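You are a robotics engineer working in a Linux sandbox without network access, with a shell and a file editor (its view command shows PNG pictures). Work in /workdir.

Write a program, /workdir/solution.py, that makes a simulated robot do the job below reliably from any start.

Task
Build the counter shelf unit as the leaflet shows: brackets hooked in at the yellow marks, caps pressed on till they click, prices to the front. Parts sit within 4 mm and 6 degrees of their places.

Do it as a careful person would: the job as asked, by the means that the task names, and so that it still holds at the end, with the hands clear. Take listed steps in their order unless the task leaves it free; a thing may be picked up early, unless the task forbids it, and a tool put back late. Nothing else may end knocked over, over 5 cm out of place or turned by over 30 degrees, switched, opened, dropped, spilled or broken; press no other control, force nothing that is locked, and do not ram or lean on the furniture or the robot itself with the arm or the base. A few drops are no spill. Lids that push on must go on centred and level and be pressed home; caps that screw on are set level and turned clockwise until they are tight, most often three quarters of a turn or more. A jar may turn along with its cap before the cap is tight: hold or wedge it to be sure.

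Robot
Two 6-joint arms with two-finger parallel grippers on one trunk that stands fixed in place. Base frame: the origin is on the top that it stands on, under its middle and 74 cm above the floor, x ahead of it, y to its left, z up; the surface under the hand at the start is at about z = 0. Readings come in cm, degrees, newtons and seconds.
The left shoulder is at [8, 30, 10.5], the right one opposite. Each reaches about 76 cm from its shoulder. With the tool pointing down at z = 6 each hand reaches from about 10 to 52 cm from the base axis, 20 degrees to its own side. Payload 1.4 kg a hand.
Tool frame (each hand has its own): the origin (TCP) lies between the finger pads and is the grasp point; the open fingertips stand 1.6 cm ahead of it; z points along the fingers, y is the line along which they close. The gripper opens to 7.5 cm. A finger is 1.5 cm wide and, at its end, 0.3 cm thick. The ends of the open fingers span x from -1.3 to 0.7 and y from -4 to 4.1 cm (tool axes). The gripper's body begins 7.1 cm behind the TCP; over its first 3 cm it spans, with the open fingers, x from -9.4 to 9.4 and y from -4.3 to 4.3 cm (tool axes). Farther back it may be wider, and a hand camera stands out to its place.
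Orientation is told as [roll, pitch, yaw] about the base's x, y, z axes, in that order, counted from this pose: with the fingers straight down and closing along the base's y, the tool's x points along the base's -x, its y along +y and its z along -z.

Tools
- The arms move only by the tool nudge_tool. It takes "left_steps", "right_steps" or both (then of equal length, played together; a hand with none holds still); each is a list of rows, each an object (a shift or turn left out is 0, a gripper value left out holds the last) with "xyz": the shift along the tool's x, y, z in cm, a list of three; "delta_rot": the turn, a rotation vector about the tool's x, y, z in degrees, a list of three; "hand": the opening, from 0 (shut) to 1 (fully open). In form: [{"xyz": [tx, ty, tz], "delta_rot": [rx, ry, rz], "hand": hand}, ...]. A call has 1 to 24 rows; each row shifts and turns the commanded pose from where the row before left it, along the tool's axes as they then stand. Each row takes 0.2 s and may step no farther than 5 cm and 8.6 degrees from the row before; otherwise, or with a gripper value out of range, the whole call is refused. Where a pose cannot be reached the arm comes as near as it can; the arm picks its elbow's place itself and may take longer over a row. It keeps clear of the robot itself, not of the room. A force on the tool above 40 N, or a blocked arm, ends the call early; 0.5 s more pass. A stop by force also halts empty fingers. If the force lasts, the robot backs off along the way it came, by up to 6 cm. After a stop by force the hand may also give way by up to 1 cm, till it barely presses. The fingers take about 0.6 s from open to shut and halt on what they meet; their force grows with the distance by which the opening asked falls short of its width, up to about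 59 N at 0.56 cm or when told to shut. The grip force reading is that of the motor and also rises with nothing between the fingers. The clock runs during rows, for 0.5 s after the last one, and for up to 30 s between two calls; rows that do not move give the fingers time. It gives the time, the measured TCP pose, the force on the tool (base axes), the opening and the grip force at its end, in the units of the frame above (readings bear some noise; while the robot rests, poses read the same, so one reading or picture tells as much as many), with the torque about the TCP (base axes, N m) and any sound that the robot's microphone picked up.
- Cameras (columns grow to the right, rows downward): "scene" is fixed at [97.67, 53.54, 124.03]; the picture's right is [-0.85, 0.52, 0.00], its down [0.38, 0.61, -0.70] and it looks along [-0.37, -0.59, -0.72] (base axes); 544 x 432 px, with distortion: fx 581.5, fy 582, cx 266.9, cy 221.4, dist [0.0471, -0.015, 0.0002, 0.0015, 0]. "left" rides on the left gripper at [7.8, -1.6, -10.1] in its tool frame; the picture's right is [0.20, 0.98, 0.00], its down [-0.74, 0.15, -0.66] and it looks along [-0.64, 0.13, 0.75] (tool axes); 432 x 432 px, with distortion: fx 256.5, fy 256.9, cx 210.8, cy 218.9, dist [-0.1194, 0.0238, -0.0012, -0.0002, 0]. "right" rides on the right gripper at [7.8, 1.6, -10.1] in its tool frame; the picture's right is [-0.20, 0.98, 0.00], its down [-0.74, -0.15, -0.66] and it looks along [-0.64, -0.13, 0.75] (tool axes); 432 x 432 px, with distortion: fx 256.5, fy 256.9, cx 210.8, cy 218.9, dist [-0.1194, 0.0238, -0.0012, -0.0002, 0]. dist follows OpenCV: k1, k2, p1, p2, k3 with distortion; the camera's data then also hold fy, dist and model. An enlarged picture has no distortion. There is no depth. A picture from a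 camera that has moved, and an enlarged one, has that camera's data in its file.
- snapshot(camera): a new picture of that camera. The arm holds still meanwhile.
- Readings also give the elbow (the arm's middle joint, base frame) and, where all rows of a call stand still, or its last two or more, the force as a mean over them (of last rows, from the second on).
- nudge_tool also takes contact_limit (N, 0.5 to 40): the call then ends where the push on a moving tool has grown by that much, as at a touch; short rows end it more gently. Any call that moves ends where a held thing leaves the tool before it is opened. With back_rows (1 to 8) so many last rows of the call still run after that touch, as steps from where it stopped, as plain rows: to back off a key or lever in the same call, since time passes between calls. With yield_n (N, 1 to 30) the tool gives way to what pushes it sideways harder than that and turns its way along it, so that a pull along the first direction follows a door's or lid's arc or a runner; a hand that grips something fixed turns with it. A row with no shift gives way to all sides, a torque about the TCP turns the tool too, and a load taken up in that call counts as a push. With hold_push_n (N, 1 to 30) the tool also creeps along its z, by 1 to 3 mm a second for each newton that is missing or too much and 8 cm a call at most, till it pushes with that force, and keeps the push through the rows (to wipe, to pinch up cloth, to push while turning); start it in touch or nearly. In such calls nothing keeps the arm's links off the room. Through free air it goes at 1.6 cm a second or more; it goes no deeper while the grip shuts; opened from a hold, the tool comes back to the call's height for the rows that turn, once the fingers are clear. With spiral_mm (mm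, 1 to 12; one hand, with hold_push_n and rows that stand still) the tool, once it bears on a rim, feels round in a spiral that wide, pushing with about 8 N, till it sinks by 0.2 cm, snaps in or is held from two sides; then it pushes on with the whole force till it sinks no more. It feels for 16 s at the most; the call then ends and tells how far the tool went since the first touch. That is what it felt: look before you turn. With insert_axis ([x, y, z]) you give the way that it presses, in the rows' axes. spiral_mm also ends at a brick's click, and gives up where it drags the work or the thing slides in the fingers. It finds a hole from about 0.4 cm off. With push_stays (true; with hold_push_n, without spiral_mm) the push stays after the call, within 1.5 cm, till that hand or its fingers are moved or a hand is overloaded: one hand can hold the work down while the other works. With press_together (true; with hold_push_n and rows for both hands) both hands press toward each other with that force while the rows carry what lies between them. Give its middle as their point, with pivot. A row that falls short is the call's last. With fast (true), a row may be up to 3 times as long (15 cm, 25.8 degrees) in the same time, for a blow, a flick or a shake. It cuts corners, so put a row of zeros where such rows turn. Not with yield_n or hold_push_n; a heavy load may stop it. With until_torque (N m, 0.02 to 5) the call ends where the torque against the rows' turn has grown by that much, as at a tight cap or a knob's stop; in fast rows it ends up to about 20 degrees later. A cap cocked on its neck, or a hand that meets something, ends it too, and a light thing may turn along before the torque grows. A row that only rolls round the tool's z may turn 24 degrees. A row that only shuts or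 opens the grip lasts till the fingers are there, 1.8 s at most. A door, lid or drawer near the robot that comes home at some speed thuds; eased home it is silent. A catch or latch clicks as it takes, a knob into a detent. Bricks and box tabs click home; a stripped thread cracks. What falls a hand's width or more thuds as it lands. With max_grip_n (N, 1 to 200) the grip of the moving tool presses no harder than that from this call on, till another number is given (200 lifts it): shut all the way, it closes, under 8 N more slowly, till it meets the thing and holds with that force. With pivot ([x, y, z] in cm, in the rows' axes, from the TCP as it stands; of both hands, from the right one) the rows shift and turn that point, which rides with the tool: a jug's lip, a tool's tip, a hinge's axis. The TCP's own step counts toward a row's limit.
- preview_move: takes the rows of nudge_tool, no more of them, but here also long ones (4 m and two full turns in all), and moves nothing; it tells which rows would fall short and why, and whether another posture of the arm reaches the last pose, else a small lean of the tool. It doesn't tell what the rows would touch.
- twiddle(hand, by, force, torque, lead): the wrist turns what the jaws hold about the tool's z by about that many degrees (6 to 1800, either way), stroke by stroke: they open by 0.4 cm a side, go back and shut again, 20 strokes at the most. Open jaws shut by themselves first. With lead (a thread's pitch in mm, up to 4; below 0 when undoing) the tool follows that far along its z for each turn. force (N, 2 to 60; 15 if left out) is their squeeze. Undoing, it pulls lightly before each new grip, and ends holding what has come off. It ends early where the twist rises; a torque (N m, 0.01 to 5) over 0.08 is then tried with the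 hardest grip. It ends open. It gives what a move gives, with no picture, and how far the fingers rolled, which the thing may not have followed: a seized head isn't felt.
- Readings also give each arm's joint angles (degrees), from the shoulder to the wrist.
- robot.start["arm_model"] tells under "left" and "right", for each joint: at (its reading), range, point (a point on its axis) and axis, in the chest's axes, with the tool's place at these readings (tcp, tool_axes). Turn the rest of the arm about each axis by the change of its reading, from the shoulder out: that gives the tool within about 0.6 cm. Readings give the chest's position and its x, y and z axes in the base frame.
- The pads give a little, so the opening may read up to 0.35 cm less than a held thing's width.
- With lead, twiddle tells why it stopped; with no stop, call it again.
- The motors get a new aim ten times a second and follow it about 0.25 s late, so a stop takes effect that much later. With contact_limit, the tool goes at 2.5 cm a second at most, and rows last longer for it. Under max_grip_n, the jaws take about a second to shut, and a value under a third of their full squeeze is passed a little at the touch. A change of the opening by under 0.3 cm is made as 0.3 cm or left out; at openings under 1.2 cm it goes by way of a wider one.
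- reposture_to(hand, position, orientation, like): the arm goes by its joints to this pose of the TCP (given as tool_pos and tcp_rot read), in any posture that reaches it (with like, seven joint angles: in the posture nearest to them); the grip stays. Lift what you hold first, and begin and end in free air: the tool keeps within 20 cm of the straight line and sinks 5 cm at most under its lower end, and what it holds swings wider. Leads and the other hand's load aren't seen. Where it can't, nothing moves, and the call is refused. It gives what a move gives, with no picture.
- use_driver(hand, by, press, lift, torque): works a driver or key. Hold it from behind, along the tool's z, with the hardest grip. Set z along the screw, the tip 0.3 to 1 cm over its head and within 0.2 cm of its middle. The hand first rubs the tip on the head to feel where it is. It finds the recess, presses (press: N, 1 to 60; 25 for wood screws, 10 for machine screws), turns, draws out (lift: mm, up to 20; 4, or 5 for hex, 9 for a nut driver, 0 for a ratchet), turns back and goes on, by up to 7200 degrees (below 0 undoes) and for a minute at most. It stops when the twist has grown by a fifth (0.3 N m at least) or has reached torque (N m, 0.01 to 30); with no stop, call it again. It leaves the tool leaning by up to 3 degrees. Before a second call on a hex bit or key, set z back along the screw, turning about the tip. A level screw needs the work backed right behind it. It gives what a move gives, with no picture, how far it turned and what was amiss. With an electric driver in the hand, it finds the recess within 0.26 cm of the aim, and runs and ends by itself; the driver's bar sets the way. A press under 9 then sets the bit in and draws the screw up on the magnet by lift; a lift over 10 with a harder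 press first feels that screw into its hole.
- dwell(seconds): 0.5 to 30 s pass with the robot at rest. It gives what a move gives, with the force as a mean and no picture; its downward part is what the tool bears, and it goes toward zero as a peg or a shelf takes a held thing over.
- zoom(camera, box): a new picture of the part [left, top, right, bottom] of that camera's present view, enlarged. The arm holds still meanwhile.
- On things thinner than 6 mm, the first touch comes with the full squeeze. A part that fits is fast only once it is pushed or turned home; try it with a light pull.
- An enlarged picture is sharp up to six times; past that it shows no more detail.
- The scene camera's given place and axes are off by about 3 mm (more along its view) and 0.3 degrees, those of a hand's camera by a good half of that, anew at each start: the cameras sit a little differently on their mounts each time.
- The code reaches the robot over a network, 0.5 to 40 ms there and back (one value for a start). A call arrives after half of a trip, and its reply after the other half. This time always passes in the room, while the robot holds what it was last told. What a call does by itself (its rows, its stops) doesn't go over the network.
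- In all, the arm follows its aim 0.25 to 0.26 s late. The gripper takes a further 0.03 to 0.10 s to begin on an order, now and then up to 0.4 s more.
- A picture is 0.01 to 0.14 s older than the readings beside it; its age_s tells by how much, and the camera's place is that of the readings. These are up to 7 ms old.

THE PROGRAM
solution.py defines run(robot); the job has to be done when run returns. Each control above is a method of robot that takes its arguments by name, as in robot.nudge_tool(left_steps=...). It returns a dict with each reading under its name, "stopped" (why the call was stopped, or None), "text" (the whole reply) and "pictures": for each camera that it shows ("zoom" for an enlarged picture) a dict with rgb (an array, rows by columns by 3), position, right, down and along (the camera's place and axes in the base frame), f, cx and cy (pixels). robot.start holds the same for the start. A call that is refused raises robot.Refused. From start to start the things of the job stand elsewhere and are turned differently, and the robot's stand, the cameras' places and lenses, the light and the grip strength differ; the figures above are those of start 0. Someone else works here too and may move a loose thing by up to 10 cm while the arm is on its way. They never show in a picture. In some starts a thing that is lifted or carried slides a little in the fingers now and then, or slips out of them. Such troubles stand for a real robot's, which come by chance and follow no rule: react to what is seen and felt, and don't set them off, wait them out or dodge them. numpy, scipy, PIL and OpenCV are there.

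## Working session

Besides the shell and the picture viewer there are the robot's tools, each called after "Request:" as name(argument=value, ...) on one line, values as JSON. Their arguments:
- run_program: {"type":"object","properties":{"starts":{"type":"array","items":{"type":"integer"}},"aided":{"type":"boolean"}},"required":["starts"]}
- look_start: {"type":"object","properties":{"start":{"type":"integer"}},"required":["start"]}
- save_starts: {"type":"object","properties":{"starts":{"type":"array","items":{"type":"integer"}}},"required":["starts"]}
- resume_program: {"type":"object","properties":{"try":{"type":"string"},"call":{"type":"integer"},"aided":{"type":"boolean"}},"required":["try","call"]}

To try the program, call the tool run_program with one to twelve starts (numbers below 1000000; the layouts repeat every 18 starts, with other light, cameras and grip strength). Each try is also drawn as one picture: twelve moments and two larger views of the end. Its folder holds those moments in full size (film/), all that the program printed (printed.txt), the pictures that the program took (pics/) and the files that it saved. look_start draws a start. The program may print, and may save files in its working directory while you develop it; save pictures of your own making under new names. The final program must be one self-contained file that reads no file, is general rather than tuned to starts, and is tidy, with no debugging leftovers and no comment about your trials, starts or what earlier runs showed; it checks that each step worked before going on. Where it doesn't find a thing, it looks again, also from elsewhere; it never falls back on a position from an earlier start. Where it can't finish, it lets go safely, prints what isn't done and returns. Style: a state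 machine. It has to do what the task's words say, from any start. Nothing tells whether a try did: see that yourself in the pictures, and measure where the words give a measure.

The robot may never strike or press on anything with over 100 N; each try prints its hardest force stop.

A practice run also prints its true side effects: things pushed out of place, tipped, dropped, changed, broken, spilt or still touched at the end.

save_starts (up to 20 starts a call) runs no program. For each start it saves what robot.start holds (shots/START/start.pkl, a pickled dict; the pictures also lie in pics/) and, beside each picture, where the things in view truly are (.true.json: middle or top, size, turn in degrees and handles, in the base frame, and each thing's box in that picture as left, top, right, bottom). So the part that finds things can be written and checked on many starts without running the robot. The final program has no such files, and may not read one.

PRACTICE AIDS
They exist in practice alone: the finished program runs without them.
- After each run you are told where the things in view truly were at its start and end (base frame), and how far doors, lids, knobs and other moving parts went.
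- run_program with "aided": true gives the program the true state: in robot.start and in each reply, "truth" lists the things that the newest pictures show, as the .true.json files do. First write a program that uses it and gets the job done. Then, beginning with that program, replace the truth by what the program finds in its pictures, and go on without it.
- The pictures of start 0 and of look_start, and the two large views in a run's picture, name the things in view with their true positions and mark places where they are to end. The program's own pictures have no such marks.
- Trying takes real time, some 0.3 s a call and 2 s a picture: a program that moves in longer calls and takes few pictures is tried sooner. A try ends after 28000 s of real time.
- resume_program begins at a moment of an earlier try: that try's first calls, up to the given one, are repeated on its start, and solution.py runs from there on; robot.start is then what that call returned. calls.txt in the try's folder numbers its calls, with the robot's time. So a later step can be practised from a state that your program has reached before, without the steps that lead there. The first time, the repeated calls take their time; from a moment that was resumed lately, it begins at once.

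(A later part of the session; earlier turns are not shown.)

```bash
cd /workdir && ./lg 050_start100 | sed -n '/^== 42 /,/^== 314/p' | grep -v "^    adv\|^    w0" | cut -c1-170 | head -120
```

```text
== 42 calibrate ['upright 1'] t8 cpu32
  see 45 right camera 71 70 38 FAILED
  see 48 right camera 74 74 74 FAILED
  see 50 right camera 76 55 82 moved -0.39 -1.91 5.62 1.11 -0.19 0.14
  see 52 right camera 68 69 69 FAILED
  see 55 left camera 65 52 69 FAILED
  see 57 left camera 46 62 39 FAILED
  see 59 left camera 57 54 51 FAILED
  see 61 left camera 37 34 38 FAILED
  search 68 scene rack 98 94 57 59 47 (33.7 -1.1 -12.9)
== 68 clear_way ['upright 1'] t92 cpu43
  reach right rack [-9.    8.17  3.3   0.    0.   30.  ] [ 78.  24. 102.  56.  40.  92.]
  grip 69 right 0.0 41.2
  see 72 rack 96/94 moved -0.13 0.04 -0.11 0.15 0.17 0.03
  see 75 rack 97/94 moved 0.04 -0.02 0.13 -0.08 0.01 0.03
   gl 76 reach r err -0.12 0.24 0.01 | 0.08 0.07 0.26 F [-1. -1. -0.] 
  see 87 rack 59/91 99/96 moved 0.02 0.10 2.43 -0.61 0.52 0.62
== 87 clear_way ['upright 1'] t125 cpu45
== 87 move_base ['upright 1'] t125 cpu46
  reach right base [-6.24 11.5   3.7   0.   90.    0.  ] [ 48. -13. 134.  59.   0. -44.]
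  see 91 base 99/89 moved 0.41 0.57 -0.34 0.06 0.13 0.03
  see 93 base 99/70 99/85 moved 0.11 0.02 -0.02 -0.01 -0.08 -0.04
   gl 94 reach r err 0.02 -0.06 -0.08 | -0.25 0.11 0.08 F [-1.  0. -0.] 
  grip 95 right 4.48 58.9
  ! 96 None ["right hand out of reach, approached as far as the arm can: row 4 (row 4: the arm would meet the robot's body; short by 0.4 cm and 1.0 degrees)"]
move_base: the right arm stopped: out of reach
== 97 recover ['upright 1'] t139 cpu47
  search 103 scene base 95 98 (25.9 -30.4 4.1)
== 103 clear_way ['upright 1'] t147 cpu48
== 103 move_base ['upright 1'] t147 cpu48
  reach right base [ -6.24   0.     3.7    0.    90.   -20.  ] [ 36. -17. 144.  64.  17. -57.]
  see 107 base 98/94 moved 0.27 -0.04 -0.20 0.02 -0.01 0.02
  see 110 base 78/93 89/93 moved -2.57 -0.21 -0.82 -0.03 0.00 0.08
   gl 111 reach r err -0.12 0.09 -0.05 | 0.23 0.10 -0.03 F [ 0. -2. -0.] 
  grip 112 right 4.52 57.8
  see 131 base 99/96 moved 0.32 0.59 -0.41 -0.08 -1.01 0.52
== 131 move_base ['upright 1'] t188 cpu50
== 131 back_up ['upright 1'] t188 cpu50
  reach right base [ -6.24 -11.5    3.7    0.    90.    30.  ] [ 29.  -1. 128.  36. -26. -56.]
  grip 132 right 0.0 44.4
  see 135 base 96/94 moved 0.33 -0.33 -0.14 0.01 0.06 0.03
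  see 137 base 98/89 moved 0.33 -0.08 -0.19 -0.01 -0.08 -0.00
   gl 138 reach r err -0.03 0.00 -0.10 | -0.20 -0.05 -0.03 F [-0.  0.  0.] 
  reach left base [ -6.24  11.5    3.7    0.   270.     0.  ] [-45.  18. 105.  58.  -1.  46.]
  grip 139 left 0.0 40.9
  see 143 base 94/94 moved -0.41 0.10 0.13 0.23 0.02 0.06
  see 148 base 95/99 moved -0.03 -0.14 -0.21 -0.01 -0.07 -0.01
   gl 149 reach l err 0.09 -0.20 -0.00 | -0.22 -0.07 -0.19 F [ 0.  1. -0.] 
  see 179 base 91/94 moved -0.23 0.03 0.01 -0.23 0.04 0.08
== 179 back_up ['upright 1'] t252 cpu52
== 179 pick ['upright 1'] t252 cpu52
  reach left upright 1 [  0.   0.  14.   0. 270.  70.] [-14.  21.  88.  63.  69.  81.]
  see 185 upright 1 80/76 72/67 90/68 moved -0.05 -0.09 0.29 -0.02 -0.00 -0.22
  see 187 upright 1 91/89 moved -0.02 -0.29 0.06 0.13 -0.05 -0.02
   gl 188 reach l err -0.06 -0.11 0.11 | -0.07 0.67 -0.10 F [-1. -0.  0.] 
  grip 189 left 2.58 58.6
   gl 190 pick l err -0.01 -0.07 -0.49 | 0.68 1.17 -0.13 F [-0.  0. -4.] 
== 190 bring ['upright 1'] t273 cpu56
  see 192 upright 1 65/85 64/85 85/87 moved 0.03 -0.63 0.28 0.21 0.17 1.03
== 192 offer ['upright 1'] t273 cpu57
  see 197 upright 1 53/82 47/92 51/83 FAILED
  see 197 upright 1 56/86 42/75 43/75 41/78 32/81 32/81 27/84 26/87 40/89 31/93 27/85 27/93 30/80 25/82 26/80 24/74 FAILED
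offer: the upright 1 is not where it was thought to be
== 197 recover ['upright 1'] t283 cpu64
== 197 bring ['upright 1'] t283 cpu64
  see 199 upright 1 60/71 93/61 60/86 moved 1.95 -1.27 -0.72 0.50 -0.26 0.50
== 199 offer ['upright 1'] t283 cpu65
  see 205 upright 1 66/87 69/89 69/90 FAILED
  see 205 upright 1 51/87 44/86 40/82 37/89 40/88 40/87 41/81 29/92 30/87 32/92 37/87 40/92 29/86 27/86 32/84 34/87 FAILED
offer: the upright 1 is not where it was thought to be
== 205 recover ['upright 1'] t301 cpu71
== 205 bring ['upright 1'] t301 cpu71
  see 207 upright 1 92/86 moved 0.19 -0.15 0.55 0.22 -0.06 0.21
== 207 offer ['upright 1'] t301 cpu72
  see 213 upright 1 70/69 70/71 65/77 moved -0.03 -0.01 0.24 0.08 -0.17 -0.04
  see 222 upright 1 74/76 74/75 72/75 moved -0.06 0.15 0.03 -0.22 -0.05 0.02
  see 231 upright 1 72/77 72/76 73/77 moved -0.07 0.22 -0.00 -0.18 -0.03 0.02
  see 240 upright 1 72/74 72/74 72/74 moved 0.08 0.24 -0.02 -0.12 -0.00 0.02
  see 249 upright 1 72/78 72/78 72/80 moved -0.15 0.20 -0.04 -0.09 -0.05 0.05
  ! 255 stopped in row 3 (left hand): the arm was blocked; the commanded pose is now the measured one []
offer: the left arm stopped: stopped in row 3 (left hand): the arm was blocked; the commanded pose is now the measured one
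== 255 recover ['upright 1'] t365 cpu79
== 255 bring ['upright 1'] t365 cpu79
  see 257 upright 1 94/78 94/77 94/79 moved 0.45 -0.58 -0.52 0.20 0.17 -0.45
== 257 offer ['upright 1'] t365 cpu81
  see 263 upright 1 48/69 48/69 43/68 FAILED
  see 263 upright 1 72/76 36/78 59/71 36/68 45/66 33/75 29/67 26/90 30/69 29/74 32/77 35/91 33/66 32/76 29/66 34/80 moved -8.74 0.22 -1.24 -0.06 -2.10 0.59
  see 272 upright 1 64/78 72/79 60/79 moved -1.93 -0.59 0.01 0.06 -0.45 -0.66
  see 281 upright 1 74/77 74/80 73/80 moved -2.69 -0.60 0.11 0.14 -0.70 -0.12
  see 290 upright 1 75/50 67/41 74/55 moved 0.31 -0.23 -0.75 -0.30 0.08 -0.32
  see 299 upright 1 74/54 75/54 76/55 moved 0.22 -0.26 -0.36 0.00 0.05 -0.14
  see 308 upright 1 74/52 74/52 74/55 moved 0.12 -0.09 -0.18 0.04 0.06 0.04
== 314 enter ['upright 1'] t440 cpu96
```

```bash
cd /workdir && ./lg 050_start104 | sed -n '1,/^== 40/p' | cut -c1-170 | tail -n 22; ./lg 050_start107 | sed -n '/calibrate/,/^== 79/p' | cut -c1-150
```

```text
/workdir/runs/050_start104
== 0 survey ['upright 1'] t0 cpu2
  search 6 scene rack 94 (36.2 4.9 0.1)
  search 8 scene base 98 99 (27.4 -21.6 0.2)
  search 10 scene tray 98 96 (40.7 -21.9 0.1)
  search 16 scene shelf 1 96 90 89 90 89 90 90 90 98 97 90 80 70 78 75 75 81 76 67 81  (36.2 -44.3 90.1)
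  search 22 scene shelf 2 96 97 88 70 86 97 74 78 77 74 69 78 55 73 80 84 70 67 63 73  (36.2 -57.9 90.0)
  search 24 scene cap 1 96 98 (43.2 -12.1 -77.7)
  search 26 scene cap 2 96 98 (47.6 -14.9 -180.0)
  search 28 scene leaflet 96 80 (16.7 -57.6 -1.7)
== 33 calibrate ['upright 1'] t10 cpu33
calibrate: the right arm has no clear way
== 34 recover ['upright 1'] t45 cpu43
== 37 calibrate ['upright 1'] t60 cpu43
calibrate: the right arm has no clear way
== 37 recover ['upright 1'] t60 cpu52
== 40 calibrate ['upright 1'] t74 cpu52
== 32 calibrate ['upright 1'] t8 cpu30
  see 40 right camera 48 52 89 moved -0.51 1.47 1.08 0.87 -0.22 -0.28
  see 42 right camera 56 49 92 moved -0.41 -1.02 -2.97 -0.68 0.85 1.59
  see 49 left camera 78 77 77 moved -0.17 -0.42 0.23 0.52 0.31 0.16
  see 51 left camera 80 76 74 moved 0.28 -0.10 0.07 0.39 -0.04 0.02
== 53 clear_way ['upright 1'] t84 cpu36
  reach right rack [-9.    8.17  3.3   0.    0.   30.  ] [ 63.  -6. 138.  27.  35.  56.]
  grip 54 right 0.0 35.6
  see 57 rack 96/94 moved 0.01 -0.02 -0.04 -0.00 0.02 0.02
  see 59 rack 95/90 moved -0.21 -0.12 0.03 0.02 -0.09 -0.02
   gl 60 reach r err -0.12 0.04 0.12 | 0.17 0.07 0.24 F [-1.  1. -1.] 
  see 68 rack 97/95 moved 0.00 -0.02 0.36 -0.38 -0.15 0.02
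== 68 clear_way ['upright 1'] t108 cpu38
== 68 move_base ['upright 1'] t108 cpu39
  reach right base [ -6.24 -11.5    3.7    0.   270.    40.  ] [-32. -23. 145.  34.  33.  51.]
  see 72 base 53/92 53/92 61/93 FAILED
move_base: the base is not where it was thought to be
== 72 recover ['upright 1'] t114 cpu41
== 74 clear_way ['upright 1'] t119 cpu41
== 74 move_base ['upright 1'] t119 cpu41
  reach right base [ -6.24 -11.5    3.7    0.   270.    40.  ] [-32. -23. 145.  34.  33.  51.]
  see 77 base 55/92 58/92 59/93 FAILED
move_base: the base is not where it was thought to be
== 77 recover ['upright 1'] t123 cpu44
== 79 clear_way ['upright 1'] t128 cpu44
```

```bash
cd /workdir && ./lg 050_start109 | sed -n '/calibrate/,/^== 270/p' | grep -v "^    adv\|^    w0" | cut -c1-150
```

```text
== 35 calibrate ['upright 1'] t9 cpu28
== 56 clear_way ['upright 1'] t82 cpu33
  reach right rack [-9.    8.17  3.3   0.    0.   30.  ] [ 62.  -7. 144.  13.  42.  50.]
  grip 57 right 0.0 42.4
  see 60 rack 97/97 moved 0.01 0.01 -0.03 -0.03 -0.01 -0.00
  see 63 rack 98/93 moved -0.17 -0.04 -0.23 0.01 -0.06 0.00
   gl 64 reach r err -0.14 0.03 0.50 | 0.17 -0.37 0.50 F [-4. -2.  4.] 
  see 72 rack 98/98 moved -0.03 -0.01 1.48 -0.05 0.47 0.01
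== 72 clear_way ['upright 1'] t109 cpu38
== 72 move_base ['upright 1'] t109 cpu41
  reach right base [-6.24 11.5   3.7   0.   90.   10.  ] [ -2.  11. 110.  49.   0.   0.]
  see 76 base 96/95 moved 0.07 0.11 -0.05 -0.02 -0.09 -0.04
  see 79 base 98/93 moved 0.05 0.05 0.17 0.02 -0.02 -0.00
   gl 80 reach r err -0.11 0.02 0.14 | 0.10 -0.02 0.05 F [-2.  0.  2.] 
  grip 81 right 4.48 55.0
  ! 95 stopped in row 8 (right hand): the arm was blocked; the commanded pose is now the measured one []
move_base: the right arm stopped: stopped in row 8 (right hand): the arm was blocked; the commanded pose is now the measured one
== 95 recover ['upright 1'] t151 cpu45
  see 100 scene camera 79 moved -0.00 0.12 0.11 -0.40 -0.15 0.19
  search 101 scene rack 79 98 (46.4 -10.0 -2.4)
== 101 clear_way ['upright 1'] t158 cpu46
== 101 move_base ['upright 1'] t158 cpu47
  reach right base [ -6.24   8.     3.7    0.    90.   -10.  ] [ 27.  -1. 127.  63.   5. -30.]
  see 105 base 96/92 moved 0.26 0.25 0.35 0.10 0.67 -0.00
  see 109 base 95/74 96/73 95/75 moved 0.20 0.06 -0.22 -0.03 -0.04 0.00
   gl 110 reach r err 0.05 0.00 0.10 | 0.00 0.02 -0.16 F [ 2.  1. -0.] 
  grip 111 right 4.51 55.2
  see 136 base 96/99 moved 0.02 -0.14 -0.53 -0.31 -0.31 0.02
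== 136 move_base ['upright 1'] t213 cpu50
== 136 back_up ['upright 1'] t213 cpu50
== 136 pick ['upright 1'] t213 cpu50
  reach left upright 1 [  0.   0.  14.   0. 270.  70.] [-21.  33.  76.  29.  63.  45.]
  see 143 upright 1 94/84 moved -0.08 -0.03 0.22 -0.01 -0.02 0.01
  see 145 upright 1 96/71 96/70 96/69 moved 0.02 -0.03 0.46 0.08 -0.04 0.02
   gl 146 reach l err 0.08 0.00 0.17 | -0.07 -0.10 -0.11 F [-1.  0.  1.] 
  grip 147 left 2.59 55.2
   gl 148 pick l err 0.22 0.10 -0.46 | 0.86 0.97 0.35 F [ 0. -0. -2.] 
== 149 bring ['upright 1'] t238 cpu53
  see 151 upright 1 89/90 moved -0.29 0.35 0.47 -0.36 -0.14 -0.22
== 151 offer ['upright 1'] t238 cpu54
  see 156 upright 1 73/95 65/94 75/94 moved 2.55 -0.79 -0.44 0.09 0.66 -0.06
  see 165 upright 1 71/94 74/94 73/93 moved 0.23 -0.43 -0.08 0.26 0.12 -0.11
  see 174 upright 1 72/93 71/92 72/93 moved 0.14 -0.06 -0.19 0.04 -0.00 0.10
  see 183 upright 1 73/93 74/94 73/93 moved 0.09 -0.25 0.11 0.15 0.04 0.07
  see 192 upright 1 72/93 72/94 73/94 moved 0.10 -0.12 0.19 0.11 -0.00 0.07
  see 201 upright 1 72/93 93/95 moved -0.52 -0.13 0.05 0.20 -0.16 -1.64
== 207 enter ['upright 1'] t307 cpu64
  see 210 upright 1 57/96 91/98 moved -6.54 -0.25 -0.10 0.11 -1.81 -0.32
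enter: the upright 1 does not go in
== 210 recover ['upright 1'] t307 cpu65
   gl 211 recover l err 0.12 0.53 -3.06 | 5.74 0.66 0.42 F [ 3. -8. -2.] 
== 211 bring ['upright 1'] t311 cpu65
  see 213 upright 1 88/96 87/96 87/94 moved -0.30 0.07 -0.24 -0.03 -0.07 -0.06
== 213 offer ['upright 1'] t311 cpu66
  see 219 upright 1 82/81 85/85 79/82 moved -9.10 0.37 -0.36 -0.20 -2.47 0.05
  see 228 upright 1 87/69 80/70 88/69 moved 0.49 0.05 -0.76 -0.32 0.13 -0.25
  see 237 upright 1 84/70 84/70 80/70 moved 0.31 0.40 -0.01 -0.19 0.16 -0.19
  see 246 upright 1 91/70 91/70 90/70 moved 0.19 -0.08 -0.03 -0.04 0.07 -0.05
  see 255 upright 1 90/71 90/71 88/70 moved 0.19 0.09 -0.22 -0.13 0.09 -0.04
  see 264 upright 1 85/74 86/74 88/74 moved 0.15 -0.08 0.00 0.02 0.10 -0.04
== 270 enter ['upright 1'] t390 cpu78
```

```bash
cd /workdir && ./v 050_start109 145 151 156 
```

```text
(no output)
```

View /workdir/tmp/a.png

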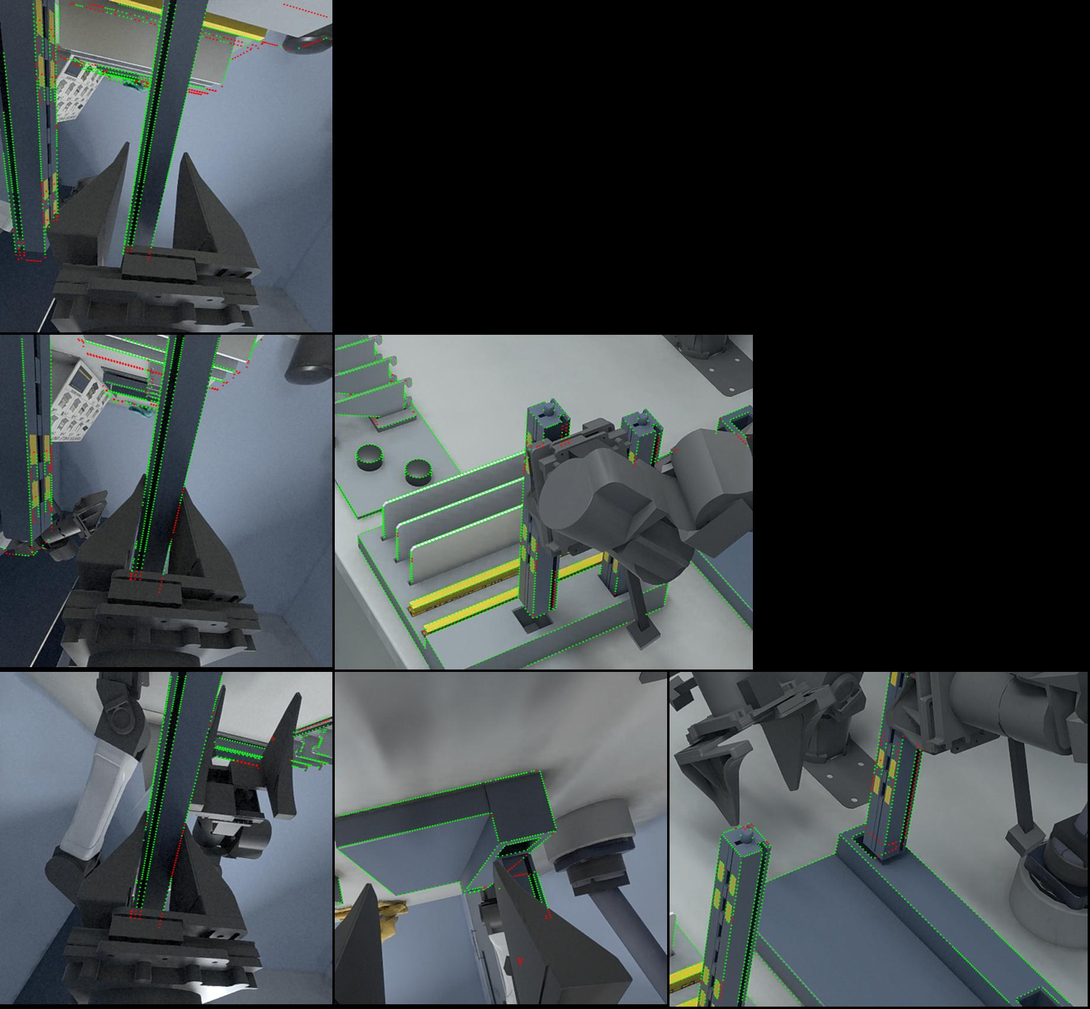

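```bash
cd /workdir && ./lg 050_start111 | sed -n '/^== 3[3-9][0-9] /,/^== 400/p' | grep -v "^    adv\|^    w0" | cut -c1-150 | head -40; sed -n '378,386p' runs/050_start111/calls.txt | cut -c1-250; ./lg 050_start100 | sed -n '/^== 4[7-9][0-9] /,/^== 500/p' | grep -v "^    adv\|^    w0" | cut -c1-150 | head -20; ./lg 050_start102 | sed -n '/^== 441 /,/^== 475/p' | cut -c1-150
```

```text
== 331 pick ['upright 2'] t518 cpu64
  reach right upright 2 [ 0.  0. 18.  0. 90. 60.] [ 15.  26.  69.  64. -58. -66.]
  see 338 upright 2 96/98 moved 0.04 -0.03 -0.15 0.01 0.04 -0.04
  see 343 upright 2 97/93 moved -0.02 -0.01 -0.26 -0.00 0.04 -0.00
   gl 344 reach r err 0.04 0.02 0.05 | 0.08 0.19 0.04 F [-1. -0. -1.] 
  grip 345 right 2.58 51.3
   gl 346 pick r err -0.12 -0.09 -0.49 | -0.71 0.86 -0.29 F [ 0.  1. -3.] 
== 347 bring ['upright 2'] t544 cpu66
  see 349 upright 2 92/98 moved -0.33 -0.18 -0.41 0.09 -0.06 0.06
== 349 offer ['upright 2'] t544 cpu67
  see 354 upright 2 92/64 91/64 92/63 moved -0.06 -0.41 0.70 0.20 -0.17 -0.52
  see 360 upright 2 92/88 moved 0.06 -0.07 0.27 0.04 -0.01 -0.08
== 360 enter ['upright 2'] t559 cpu69
  see 367 upright 2 91/95 moved -0.14 -0.30 0.01 0.14 -0.05 -0.09
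== 367 seat ['upright 2'] t565 cpu69
    sea 372 F4.0 part 0.02 -0.02 -0.07 | -0.1 -0.0 0.1
    sea 373 F8.0 part -0.06 -0.15 -0.17 | -0.3 0.0 0.0
    sea 374 F0.0 part -0.00 0.05 0.04 | 0.1 0.2 -0.1
== 374 release ['upright 2'] t575 cpu69
== 376 inspect ['upright 2'] t578 cpu69
  see 379 upright 2 96/72 96/72 96/73 moved -0.01 -0.23 0.64 0.02 -0.04 0.02
== 379 pick ['panel 1'] t578 cpu71
  reach right panel 1 [  0.   -6.    5.7   0.  270.   40. ] [ 21.  16. 106.  19.  12.  14.]
  ! 383 stopped in row 22 (right hand): the held thing left the tool; the commanded pose is now the measured one []
pick: the right arm stopped: stopped in row 22 (right hand): the held thing left the tool; the commanded pose is now the measured one
== 383 recover ['panel 1'] t597 cpu77
  ! 384 None ['heard: thud, thud, thud, thud']
  see 386 scene camera 18 FAILED
  search 386 scene base 18 NONE
  see 387 scene camera 19 FAILED
  search 393 scene rack 19 23 39 31 29 23 21 NONE
  see 394 scene camera 23 FAILED
  search 397 scene tray 23 97 55 78 (37.4 -46.6 -2.3)
  search 404 scene shelf 1 84 96 85 96 88 96 81 85 72 83 67 68 81 77 84 56 67 78 76 49  (31.4 -78.0 88.0)
  search 408 scene shelf 2 86 80 82 75 79 57 78 77 78 75 89 68 86 66 51 61 (31.9 -65.6 88.0)
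  see 409 scene camera 51 FAILED
  search 411 scene cap 1 51 98 98 (42.6 -34.4 106.6)
  see 412 scene camera 62 FAILED
  search 413 scene cap 2 62 98 (36.4 -40.0 -57.2)
== 413 pick ['panel 1'] t600 cpu88
378 578.4 s zoom
379 578.4 s zoom
380 579.8 s zoom
381 590.4 s nudge_tool
382 591.8 s nudge_tool
383 596.9 s nudge_tool
384 600.2 s nudge_tool
385 600.2 s zoom
386 600.3 s zoom
== 475 seat ['upright 2'] t684 cpu116
    sea 481 F4.0 part -0.10 -0.08 -0.05 | -0.1 0.0 0.2
    sea 482 F8.0 part -0.27 -0.19 -0.12 | -0.2 0.1 0.3
    sea 483 F0.0 part -0.10 0.05 0.06 | 0.2 -0.0 0.2
== 483 release ['upright 2'] t695 cpu116
== 485 inspect ['upright 2'] t699 cpu116
  see 488 upright 2 97/88 moved 0.11 -0.15 0.28 0.01 -0.00 0.02
== 488 pick ['panel 1'] t699 cpu116
  reach right panel 1 [  0.   -6.    5.7   0.  270.   40. ] [34. 34. 77. 40. 29. 37.]
  ! 492 stopped in row 9 (right hand): the held thing left the tool; the commanded pose is now the measured one []
pick: the right arm stopped: stopped in row 9 (right hand): the held thing left the tool; the commanded pose is now the measured one
== 492 recover ['panel 1'] t714 cpu122
  search 496 scene base 92 95 (16.2 1.5 -11.3)
== 496 pick ['panel 1'] t718 cpu123
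  reach right panel 1 [  0.   -6.    5.7   0.  270.   40. ] [33. 34. 77. 39. 29. 37.]
  see 500 panel 1 73/80 96/85 moved 2.11 2.43 1.07 0.27 0.18 0.02
  see 507 panel 1 97/97 moved -1.47 0.04 -0.12 -0.09 -0.24 0.09
   gl 508 reach r err 0.04 0.24 -0.31 | 0.19 0.01 -0.20 F [0. 1. 0.] 
  grip 509 right 0.23 58.3
   gl 510 pick r err -0.29 -0.10 -0.89 | -0.56 0.94 0.35 F [-0. -0. -2.] 
== 441 pick ['panel 3'] t654 cpu89
  reach right panel 3 [  0.    2.    5.7   0.  270.   45. ] [ 23.  -1. 128.  10.  14.  13.]
  see 448 panel 3 99/97 moved -0.09 -0.14 -0.02 0.02 -0.01 0.01
  see 453 panel 3 91/99 moved -0.04 0.10 0.28 0.02 0.01 -0.01
   gl 454 reach r err 0.07 -0.03 -0.11 | -0.07 0.10 -0.22 F [-0. -0.  1.] 
  grip 455 right 0.26 53.7
  ! 456 stopped in row 13 (right hand): the held thing left the tool; the commanded pose is now the measured one []
pick: the right arm stopped: stopped in row 13 (right hand): the held thing left the tool; the commanded pose is now the measured one
== 456 recover ['panel 3'] t684 cpu95
  search 467 scene panel 3 99 77 77 55 49 68 66 (43.4 -16.4 -91.1)
  search 475 scene panel 3 99 76 77 76 56 50 68 69 (43.4 -16.4 -91.2)
== 475 pick ['panel 3'] t690 cpu97
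```

View /workdir/runs/050_start111/film.png

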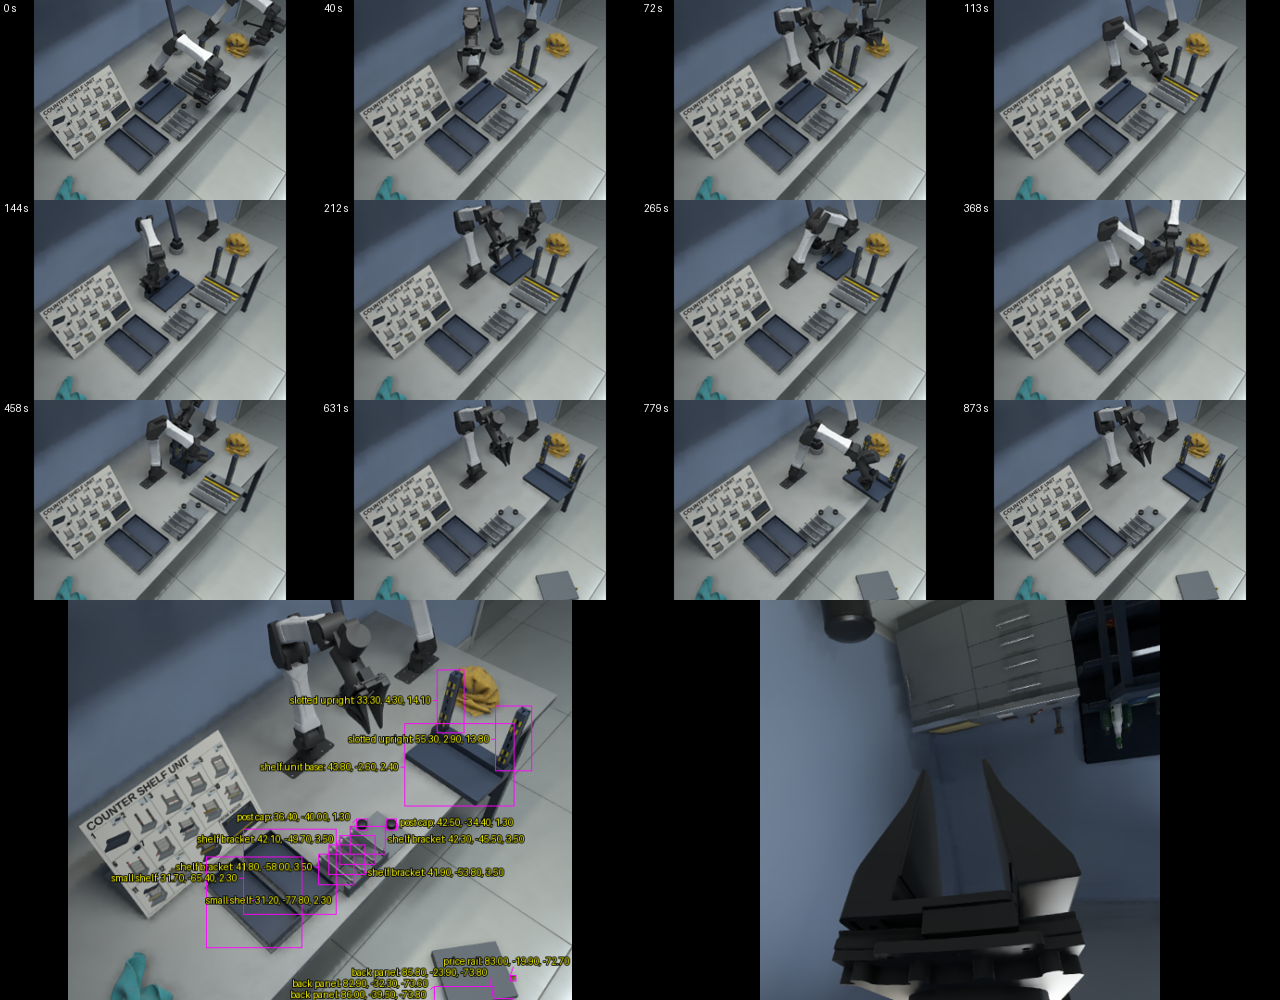

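```bash
cd /workdir && grep -H "left the tool\|thud" runs/050*/log.txt runs/043*/log.txt | cut -c1-130; ./lg 050_start105 | sed -n '/^== 8[0-9][0-9] pick/,/^== 9[0-9][0-9] offer/p' | cut -c1-150 | head -70
```

```text
runs/050_start100/log.txt:  ! 492 stopped in row 9 (right hand): the held thing left the tool; the commanded pose is now the measu
runs/050_start100/log.txt:pick: the right arm stopped: stopped in row 9 (right hand): the held thing left the tool; the commanded 
runs/050_start102/log.txt:  ! 456 stopped in row 13 (right hand): the held thing left the tool; the commanded pose is now the meas
runs/050_start102/log.txt:pick: the right arm stopped: stopped in row 13 (right hand): the held thing left the tool; the commanded
runs/050_start109/log.txt:  ! 335 None ['heard: thud']
runs/050_start111/log.txt:  ! 383 stopped in row 22 (right hand): the held thing left the tool; the commanded pose is now the meas
runs/050_start111/log.txt:pick: the right arm stopped: stopped in row 22 (right hand): the held thing left the tool; the commanded
runs/050_start111/log.txt:  ! 384 None ['heard: thud, thud, thud, thud']
```

```bash
cd /workdir && ./lg 050_start105 | awk '/^== /{n=$2} n>=780 && n<900' | cut -c1-150 | head -70;  ./lg 050_start108 | awk '/^== /{n=$2} n>=775 && n<832' | cut -c1-150 | head -70
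```

```text
== 782 pick ['bracket 3'] t1133 cpu158
  reach right bracket 3 [ 6.   0.  -0.8  0.   0.  30. ] [ -5.  18. 102.  31.  -3.  -6.]
  see 787 bracket 3 93/90 moved -0.06 -0.07 -0.18 -0.02 0.09 0.04
  see 792 bracket 3 93/86 moved 0.05 -0.25 -0.09 -0.02 0.02 -0.00
   gl 793 reach r err -0.08 -0.12 0.10 | -0.11 -0.08 -0.07 F [-1. -1. -0.] 
  grip 794 right 0.24 53.2
   gl 795 pick r err -0.05 -0.09 -0.03 | -0.16 -0.20 0.19 F [-0.  1. -0.] 
== 795 bring ['bracket 3'] t1160 cpu165
  see 797 bracket 3 93/89 moved 0.52 -0.15 0.22 0.09 -0.07 -0.14
== 797 offer ['bracket 3'] t1160 cpu165
  see 802 bracket 3 96/95 moved -0.41 0.36 0.05 -0.09 -0.05 0.05
  see 811 bracket 3 96/94 moved -0.27 -0.27 -0.26 0.02 -0.05 -0.04
  see 820 bracket 3 96/95 moved 0.03 -0.15 0.01 -0.02 0.04 0.00
  see 829 bracket 3 94/95 moved -0.02 0.07 0.02 -0.00 0.02 -0.01
  see 838 bracket 3 97/95 moved 0.05 0.05 0.05 -0.02 -0.01 0.00
  see 847 bracket 3 95/95 moved 0.03 -0.01 -0.02 0.03 -0.05 -0.01
== 853 enter ['bracket 3'] t1218 cpu171
    adv 854 F0.0 part 2.15 0.68 0.96 | 1.5 -1.0 0.1
    w0.20 855 F0.4 part 2.34 0.61 1.01 | 1.6 -0.5 0.0
    w0.35 856 F0.6 part 2.32 0.71 1.02 | 1.5 -0.4 0.3
    w0.50 857 F0.7 part 2.34 0.68 1.07 | 1.5 -0.3 0.3
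    w0.30 858 F1.5 part 2.14 0.75 1.00 | 1.6 0.1 0.5
    w0.30 859 F3.0 part 1.58 0.83 1.03 | 2.4 0.9 1.1
    adv 860 F0.0 part 1.62 1.11 0.96 | 2.6 -1.0 0.1
    w0.20 861 F0.4 part 1.90 0.85 0.89 | 1.9 -0.7 -0.1
    w0.35 862 F0.6 part 2.04 0.85 1.06 | 1.9 -0.7 0.1
    w0.50 863 F0.7 part 2.00 0.60 0.94 | 1.7 -0.4 0.3
    w0.30 864 F1.5 part 1.76 0.76 0.97 | 2.0 0.1 0.9
    adv 865 F0.0 part 1.81 0.84 0.96 | 1.8 -1.3 -0.0
    w0.20 866 F0.4 part 2.03 0.77 0.99 | 1.6 -0.7 0.1
    w0.35 867 F0.6 part 2.06 0.66 0.91 | 1.6 -0.5 0.1
    w0.50 868 F0.7 part 2.10 0.67 1.00 | 1.6 -0.5 0.1
    w0.30 869 F1.5 part 1.95 0.71 0.99 | 1.9 -0.0 0.6
    w0.30 870 F3.0 part 1.47 0.91 1.02 | 2.6 0.8 1.1
    adv 871 F0.0 part 1.44 1.30 0.97 | 2.8 -1.2 0.1
    w0.20 872 F0.4 part 1.70 0.87 0.93 | 1.9 -1.0 0.4
    w0.35 873 F0.6 part 1.73 0.79 0.97 | 1.9 -0.8 0.3
    w0.50 874 F0.7 part 1.80 0.89 1.00 | 2.0 -0.6 0.3
    w0.30 875 F1.5 part 1.71 0.96 1.17 | 2.5 -0.3 0.6
    w0.30 876 F3.0 part 1.26 1.08 1.01 | 2.8 0.7 1.1
    adv 877 F0.0 part 1.31 1.30 1.04 | 2.9 -1.4 0.3
    w0.20 878 F0.4 part 1.55 0.98 1.11 | 2.2 -1.0 0.3
    w0.35 879 F0.6 part 1.67 0.79 1.06 | 1.9 -0.8 0.3
    w0.50 880 F0.7 part 1.79 1.02 1.12 | 2.1 -0.7 0.2
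    w0.30 881 F1.5 part 1.67 0.86 1.08 | 2.1 -0.3 0.6
    w0.30 882 F3.0 part 1.21 1.15 1.10 | 2.8 0.7 1.3
    adv 883 F0.0 part 1.38 1.42 1.13 | 3.0 -1.4 0.1
    w0.20 884 F0.4 part 1.69 0.89 1.06 | 2.1 -1.0 -0.1
    w0.35 885 F0.6 part 1.84 0.83 1.16 | 2.0 -0.6 0.3
    w0.50 886 F0.7 part 1.83 0.91 1.13 | 1.9 -0.5 0.3
    w0.30 887 F1.5 part 1.76 0.97 1.17 | 2.2 -0.3 0.5
    w0.30 888 F3.0 part 1.26 1.10 1.05 | 2.4 0.8 1.2
    adv 889 F0.0 part 1.20 1.45 1.10 | 3.0 -1.1 -0.1
    w0.20 890 F0.4 part 1.56 1.08 1.05 | 2.3 -1.1 0.2
    w0.35 891 F0.6 part 1.69 0.84 1.04 | 1.8 -0.8 0.3
    w0.50 892 F0.7 part 1.72 0.77 1.12 | 1.9 -0.6 0.3
    w0.30 893 F1.5 part 1.51 0.93 1.17 | 2.2 -0.2 0.6
  see 896 bracket 3 97/94 moved -0.31 0.05 0.13 -0.03 -0.06 -0.06
enter: the bracket 3 does not go in
== 896 recover ['bracket 3'] t1394 cpu173
   gl 897 recover r err 0.06 0.88 0.16 | 1.59 -0.62 0.30 F [ 0. -1. -2.] 
== 897 bring ['bracket 3'] t1396 cpu173
  see 899 bracket 3 95/93 moved 0.01 0.10 0.15 -0.02 -0.04 0.04
== 899 offer ['bracket 3'] t1396 cpu173
  see 905 bracket 3 95/96 moved -0.01 -0.14 0.01 -0.02 0.05 -0.08
  see 914 bracket 3 97/96 moved -0.19 0.02 -0.14 0.01 -0.04 -0.00
  see 923 bracket 3 96/95 moved -0.05 -0.04 -0.25 0.04 -0.01 -0.01
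  see 932 bracket 3 92/96 moved 0.07 0.08 0.20 -0.02 0.01 -0.00
  see 941 bracket 3 94/95 moved -0.07 -0.06 0.11 -0.01 -0.01 -0.00
  see 950 bracket 3 95/94 moved -0.08 -0.10 -0.17 -0.01 0.04 0.02
== 775 pick ['bracket 3'] t1137 cpu160
  reach right bracket 3 [ 6.   0.  -0.8  0.   0.  30. ] [-12.  29.  85.  37.  -7. -12.]
  see 780 bracket 3 94/88 moved -0.21 -0.09 -0.51 0.00 0.08 0.05
  see 783 bracket 3 95/85 moved 0.07 -0.32 0.04 -0.02 0.01 0.00
   gl 784 reach r err -0.14 -0.07 -0.09 | -0.18 0.16 -0.13 F [-0.  1. -0.] 
  grip 785 right 0.25 58.5
   gl 786 pick r err -0.01 -0.05 0.19 | -0.13 -0.19 -0.03 F [ 0. -0. -0.] 
== 786 bring ['bracket 3'] t1161 cpu167
  see 788 bracket 3 97/88 moved 0.43 -0.14 0.43 0.12 -0.04 0.07
== 788 offer ['bracket 3'] t1161 cpu167
  see 793 bracket 3 97/97 moved -0.16 -0.02 -0.10 -0.02 -0.01 0.01
  see 799 bracket 3 97/96 moved -0.08 -0.17 0.02 -0.01 0.04 -0.04
== 799 enter ['bracket 3'] t1177 cpu170
    adv 800 F0.0 part 1.26 -0.22 0.86 | -0.1 -0.0 0.0
    adv 801 F0.0 part 0.89 0.00 0.98 | 0.1 -0.0 0.3
    adv 802 F0.0 part 0.47 -0.06 0.88 | 0.2 -0.3 -0.2
    adv 803 F0.0 part 0.15 0.01 0.90 | 0.1 -0.2 0.0
    adv 804 F0.0 part -0.06 0.05 0.90 | 0.0 -0.2 0.0
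  see 807 bracket 3 97/96 moved -0.03 0.02 0.11 -0.01 -0.01 -0.04
== 807 seat ['bracket 3'] t1184 cpu171
    adv 808 F0.0 part -0.04 0.02 0.35 | 0.2 -0.4 0.1
    adv 809 F0.0 part 0.01 0.02 0.03 | -0.0 -0.3 0.2
    sea 810 F3.0 part -0.02 0.02 0.03 | -0.0 -0.1 0.1
    sea 811 F6.0 part -0.05 -0.02 0.02 | -0.1 0.0 0.1
    sea 812 F0.0 part 0.02 0.01 0.03 | 0.1 -0.1 -0.0
  see 815 bracket 3 97/97 moved -0.06 0.19 -0.09 0.00 0.01 -0.01
== 815 release ['bracket 3'] t1191 cpu171
== 817 inspect ['bracket 3'] t1195 cpu171
  see 820 bracket 3 98/58 98/58 80/60 moved -0.08 -0.87 0.22 -0.69 0.14 0.07
== 820 retake ['bracket 3'] t1195 cpu173
  reach right bracket 3 [ 7.   0.  -0.8  0.   0.  30. ] [ 59. -12.  91.  83.  25.  53.]
  see 824 bracket 3 97/92 moved -0.41 0.24 0.13 0.34 0.16 0.03
  see 831 bracket 3 0/94 0/94 0/96 FAILED
retake: the bracket 3 is not where it was thought to be
== 831 recover ['bracket 3'] t1212 cpu174
recover: the right arm cannot reach
```

```bash
cd /workdir && ./v 050_start108 815 820 && cp tmp/a.png tmp/b.png && ./v 050_start105 847 896
```

```text
(no output)
```

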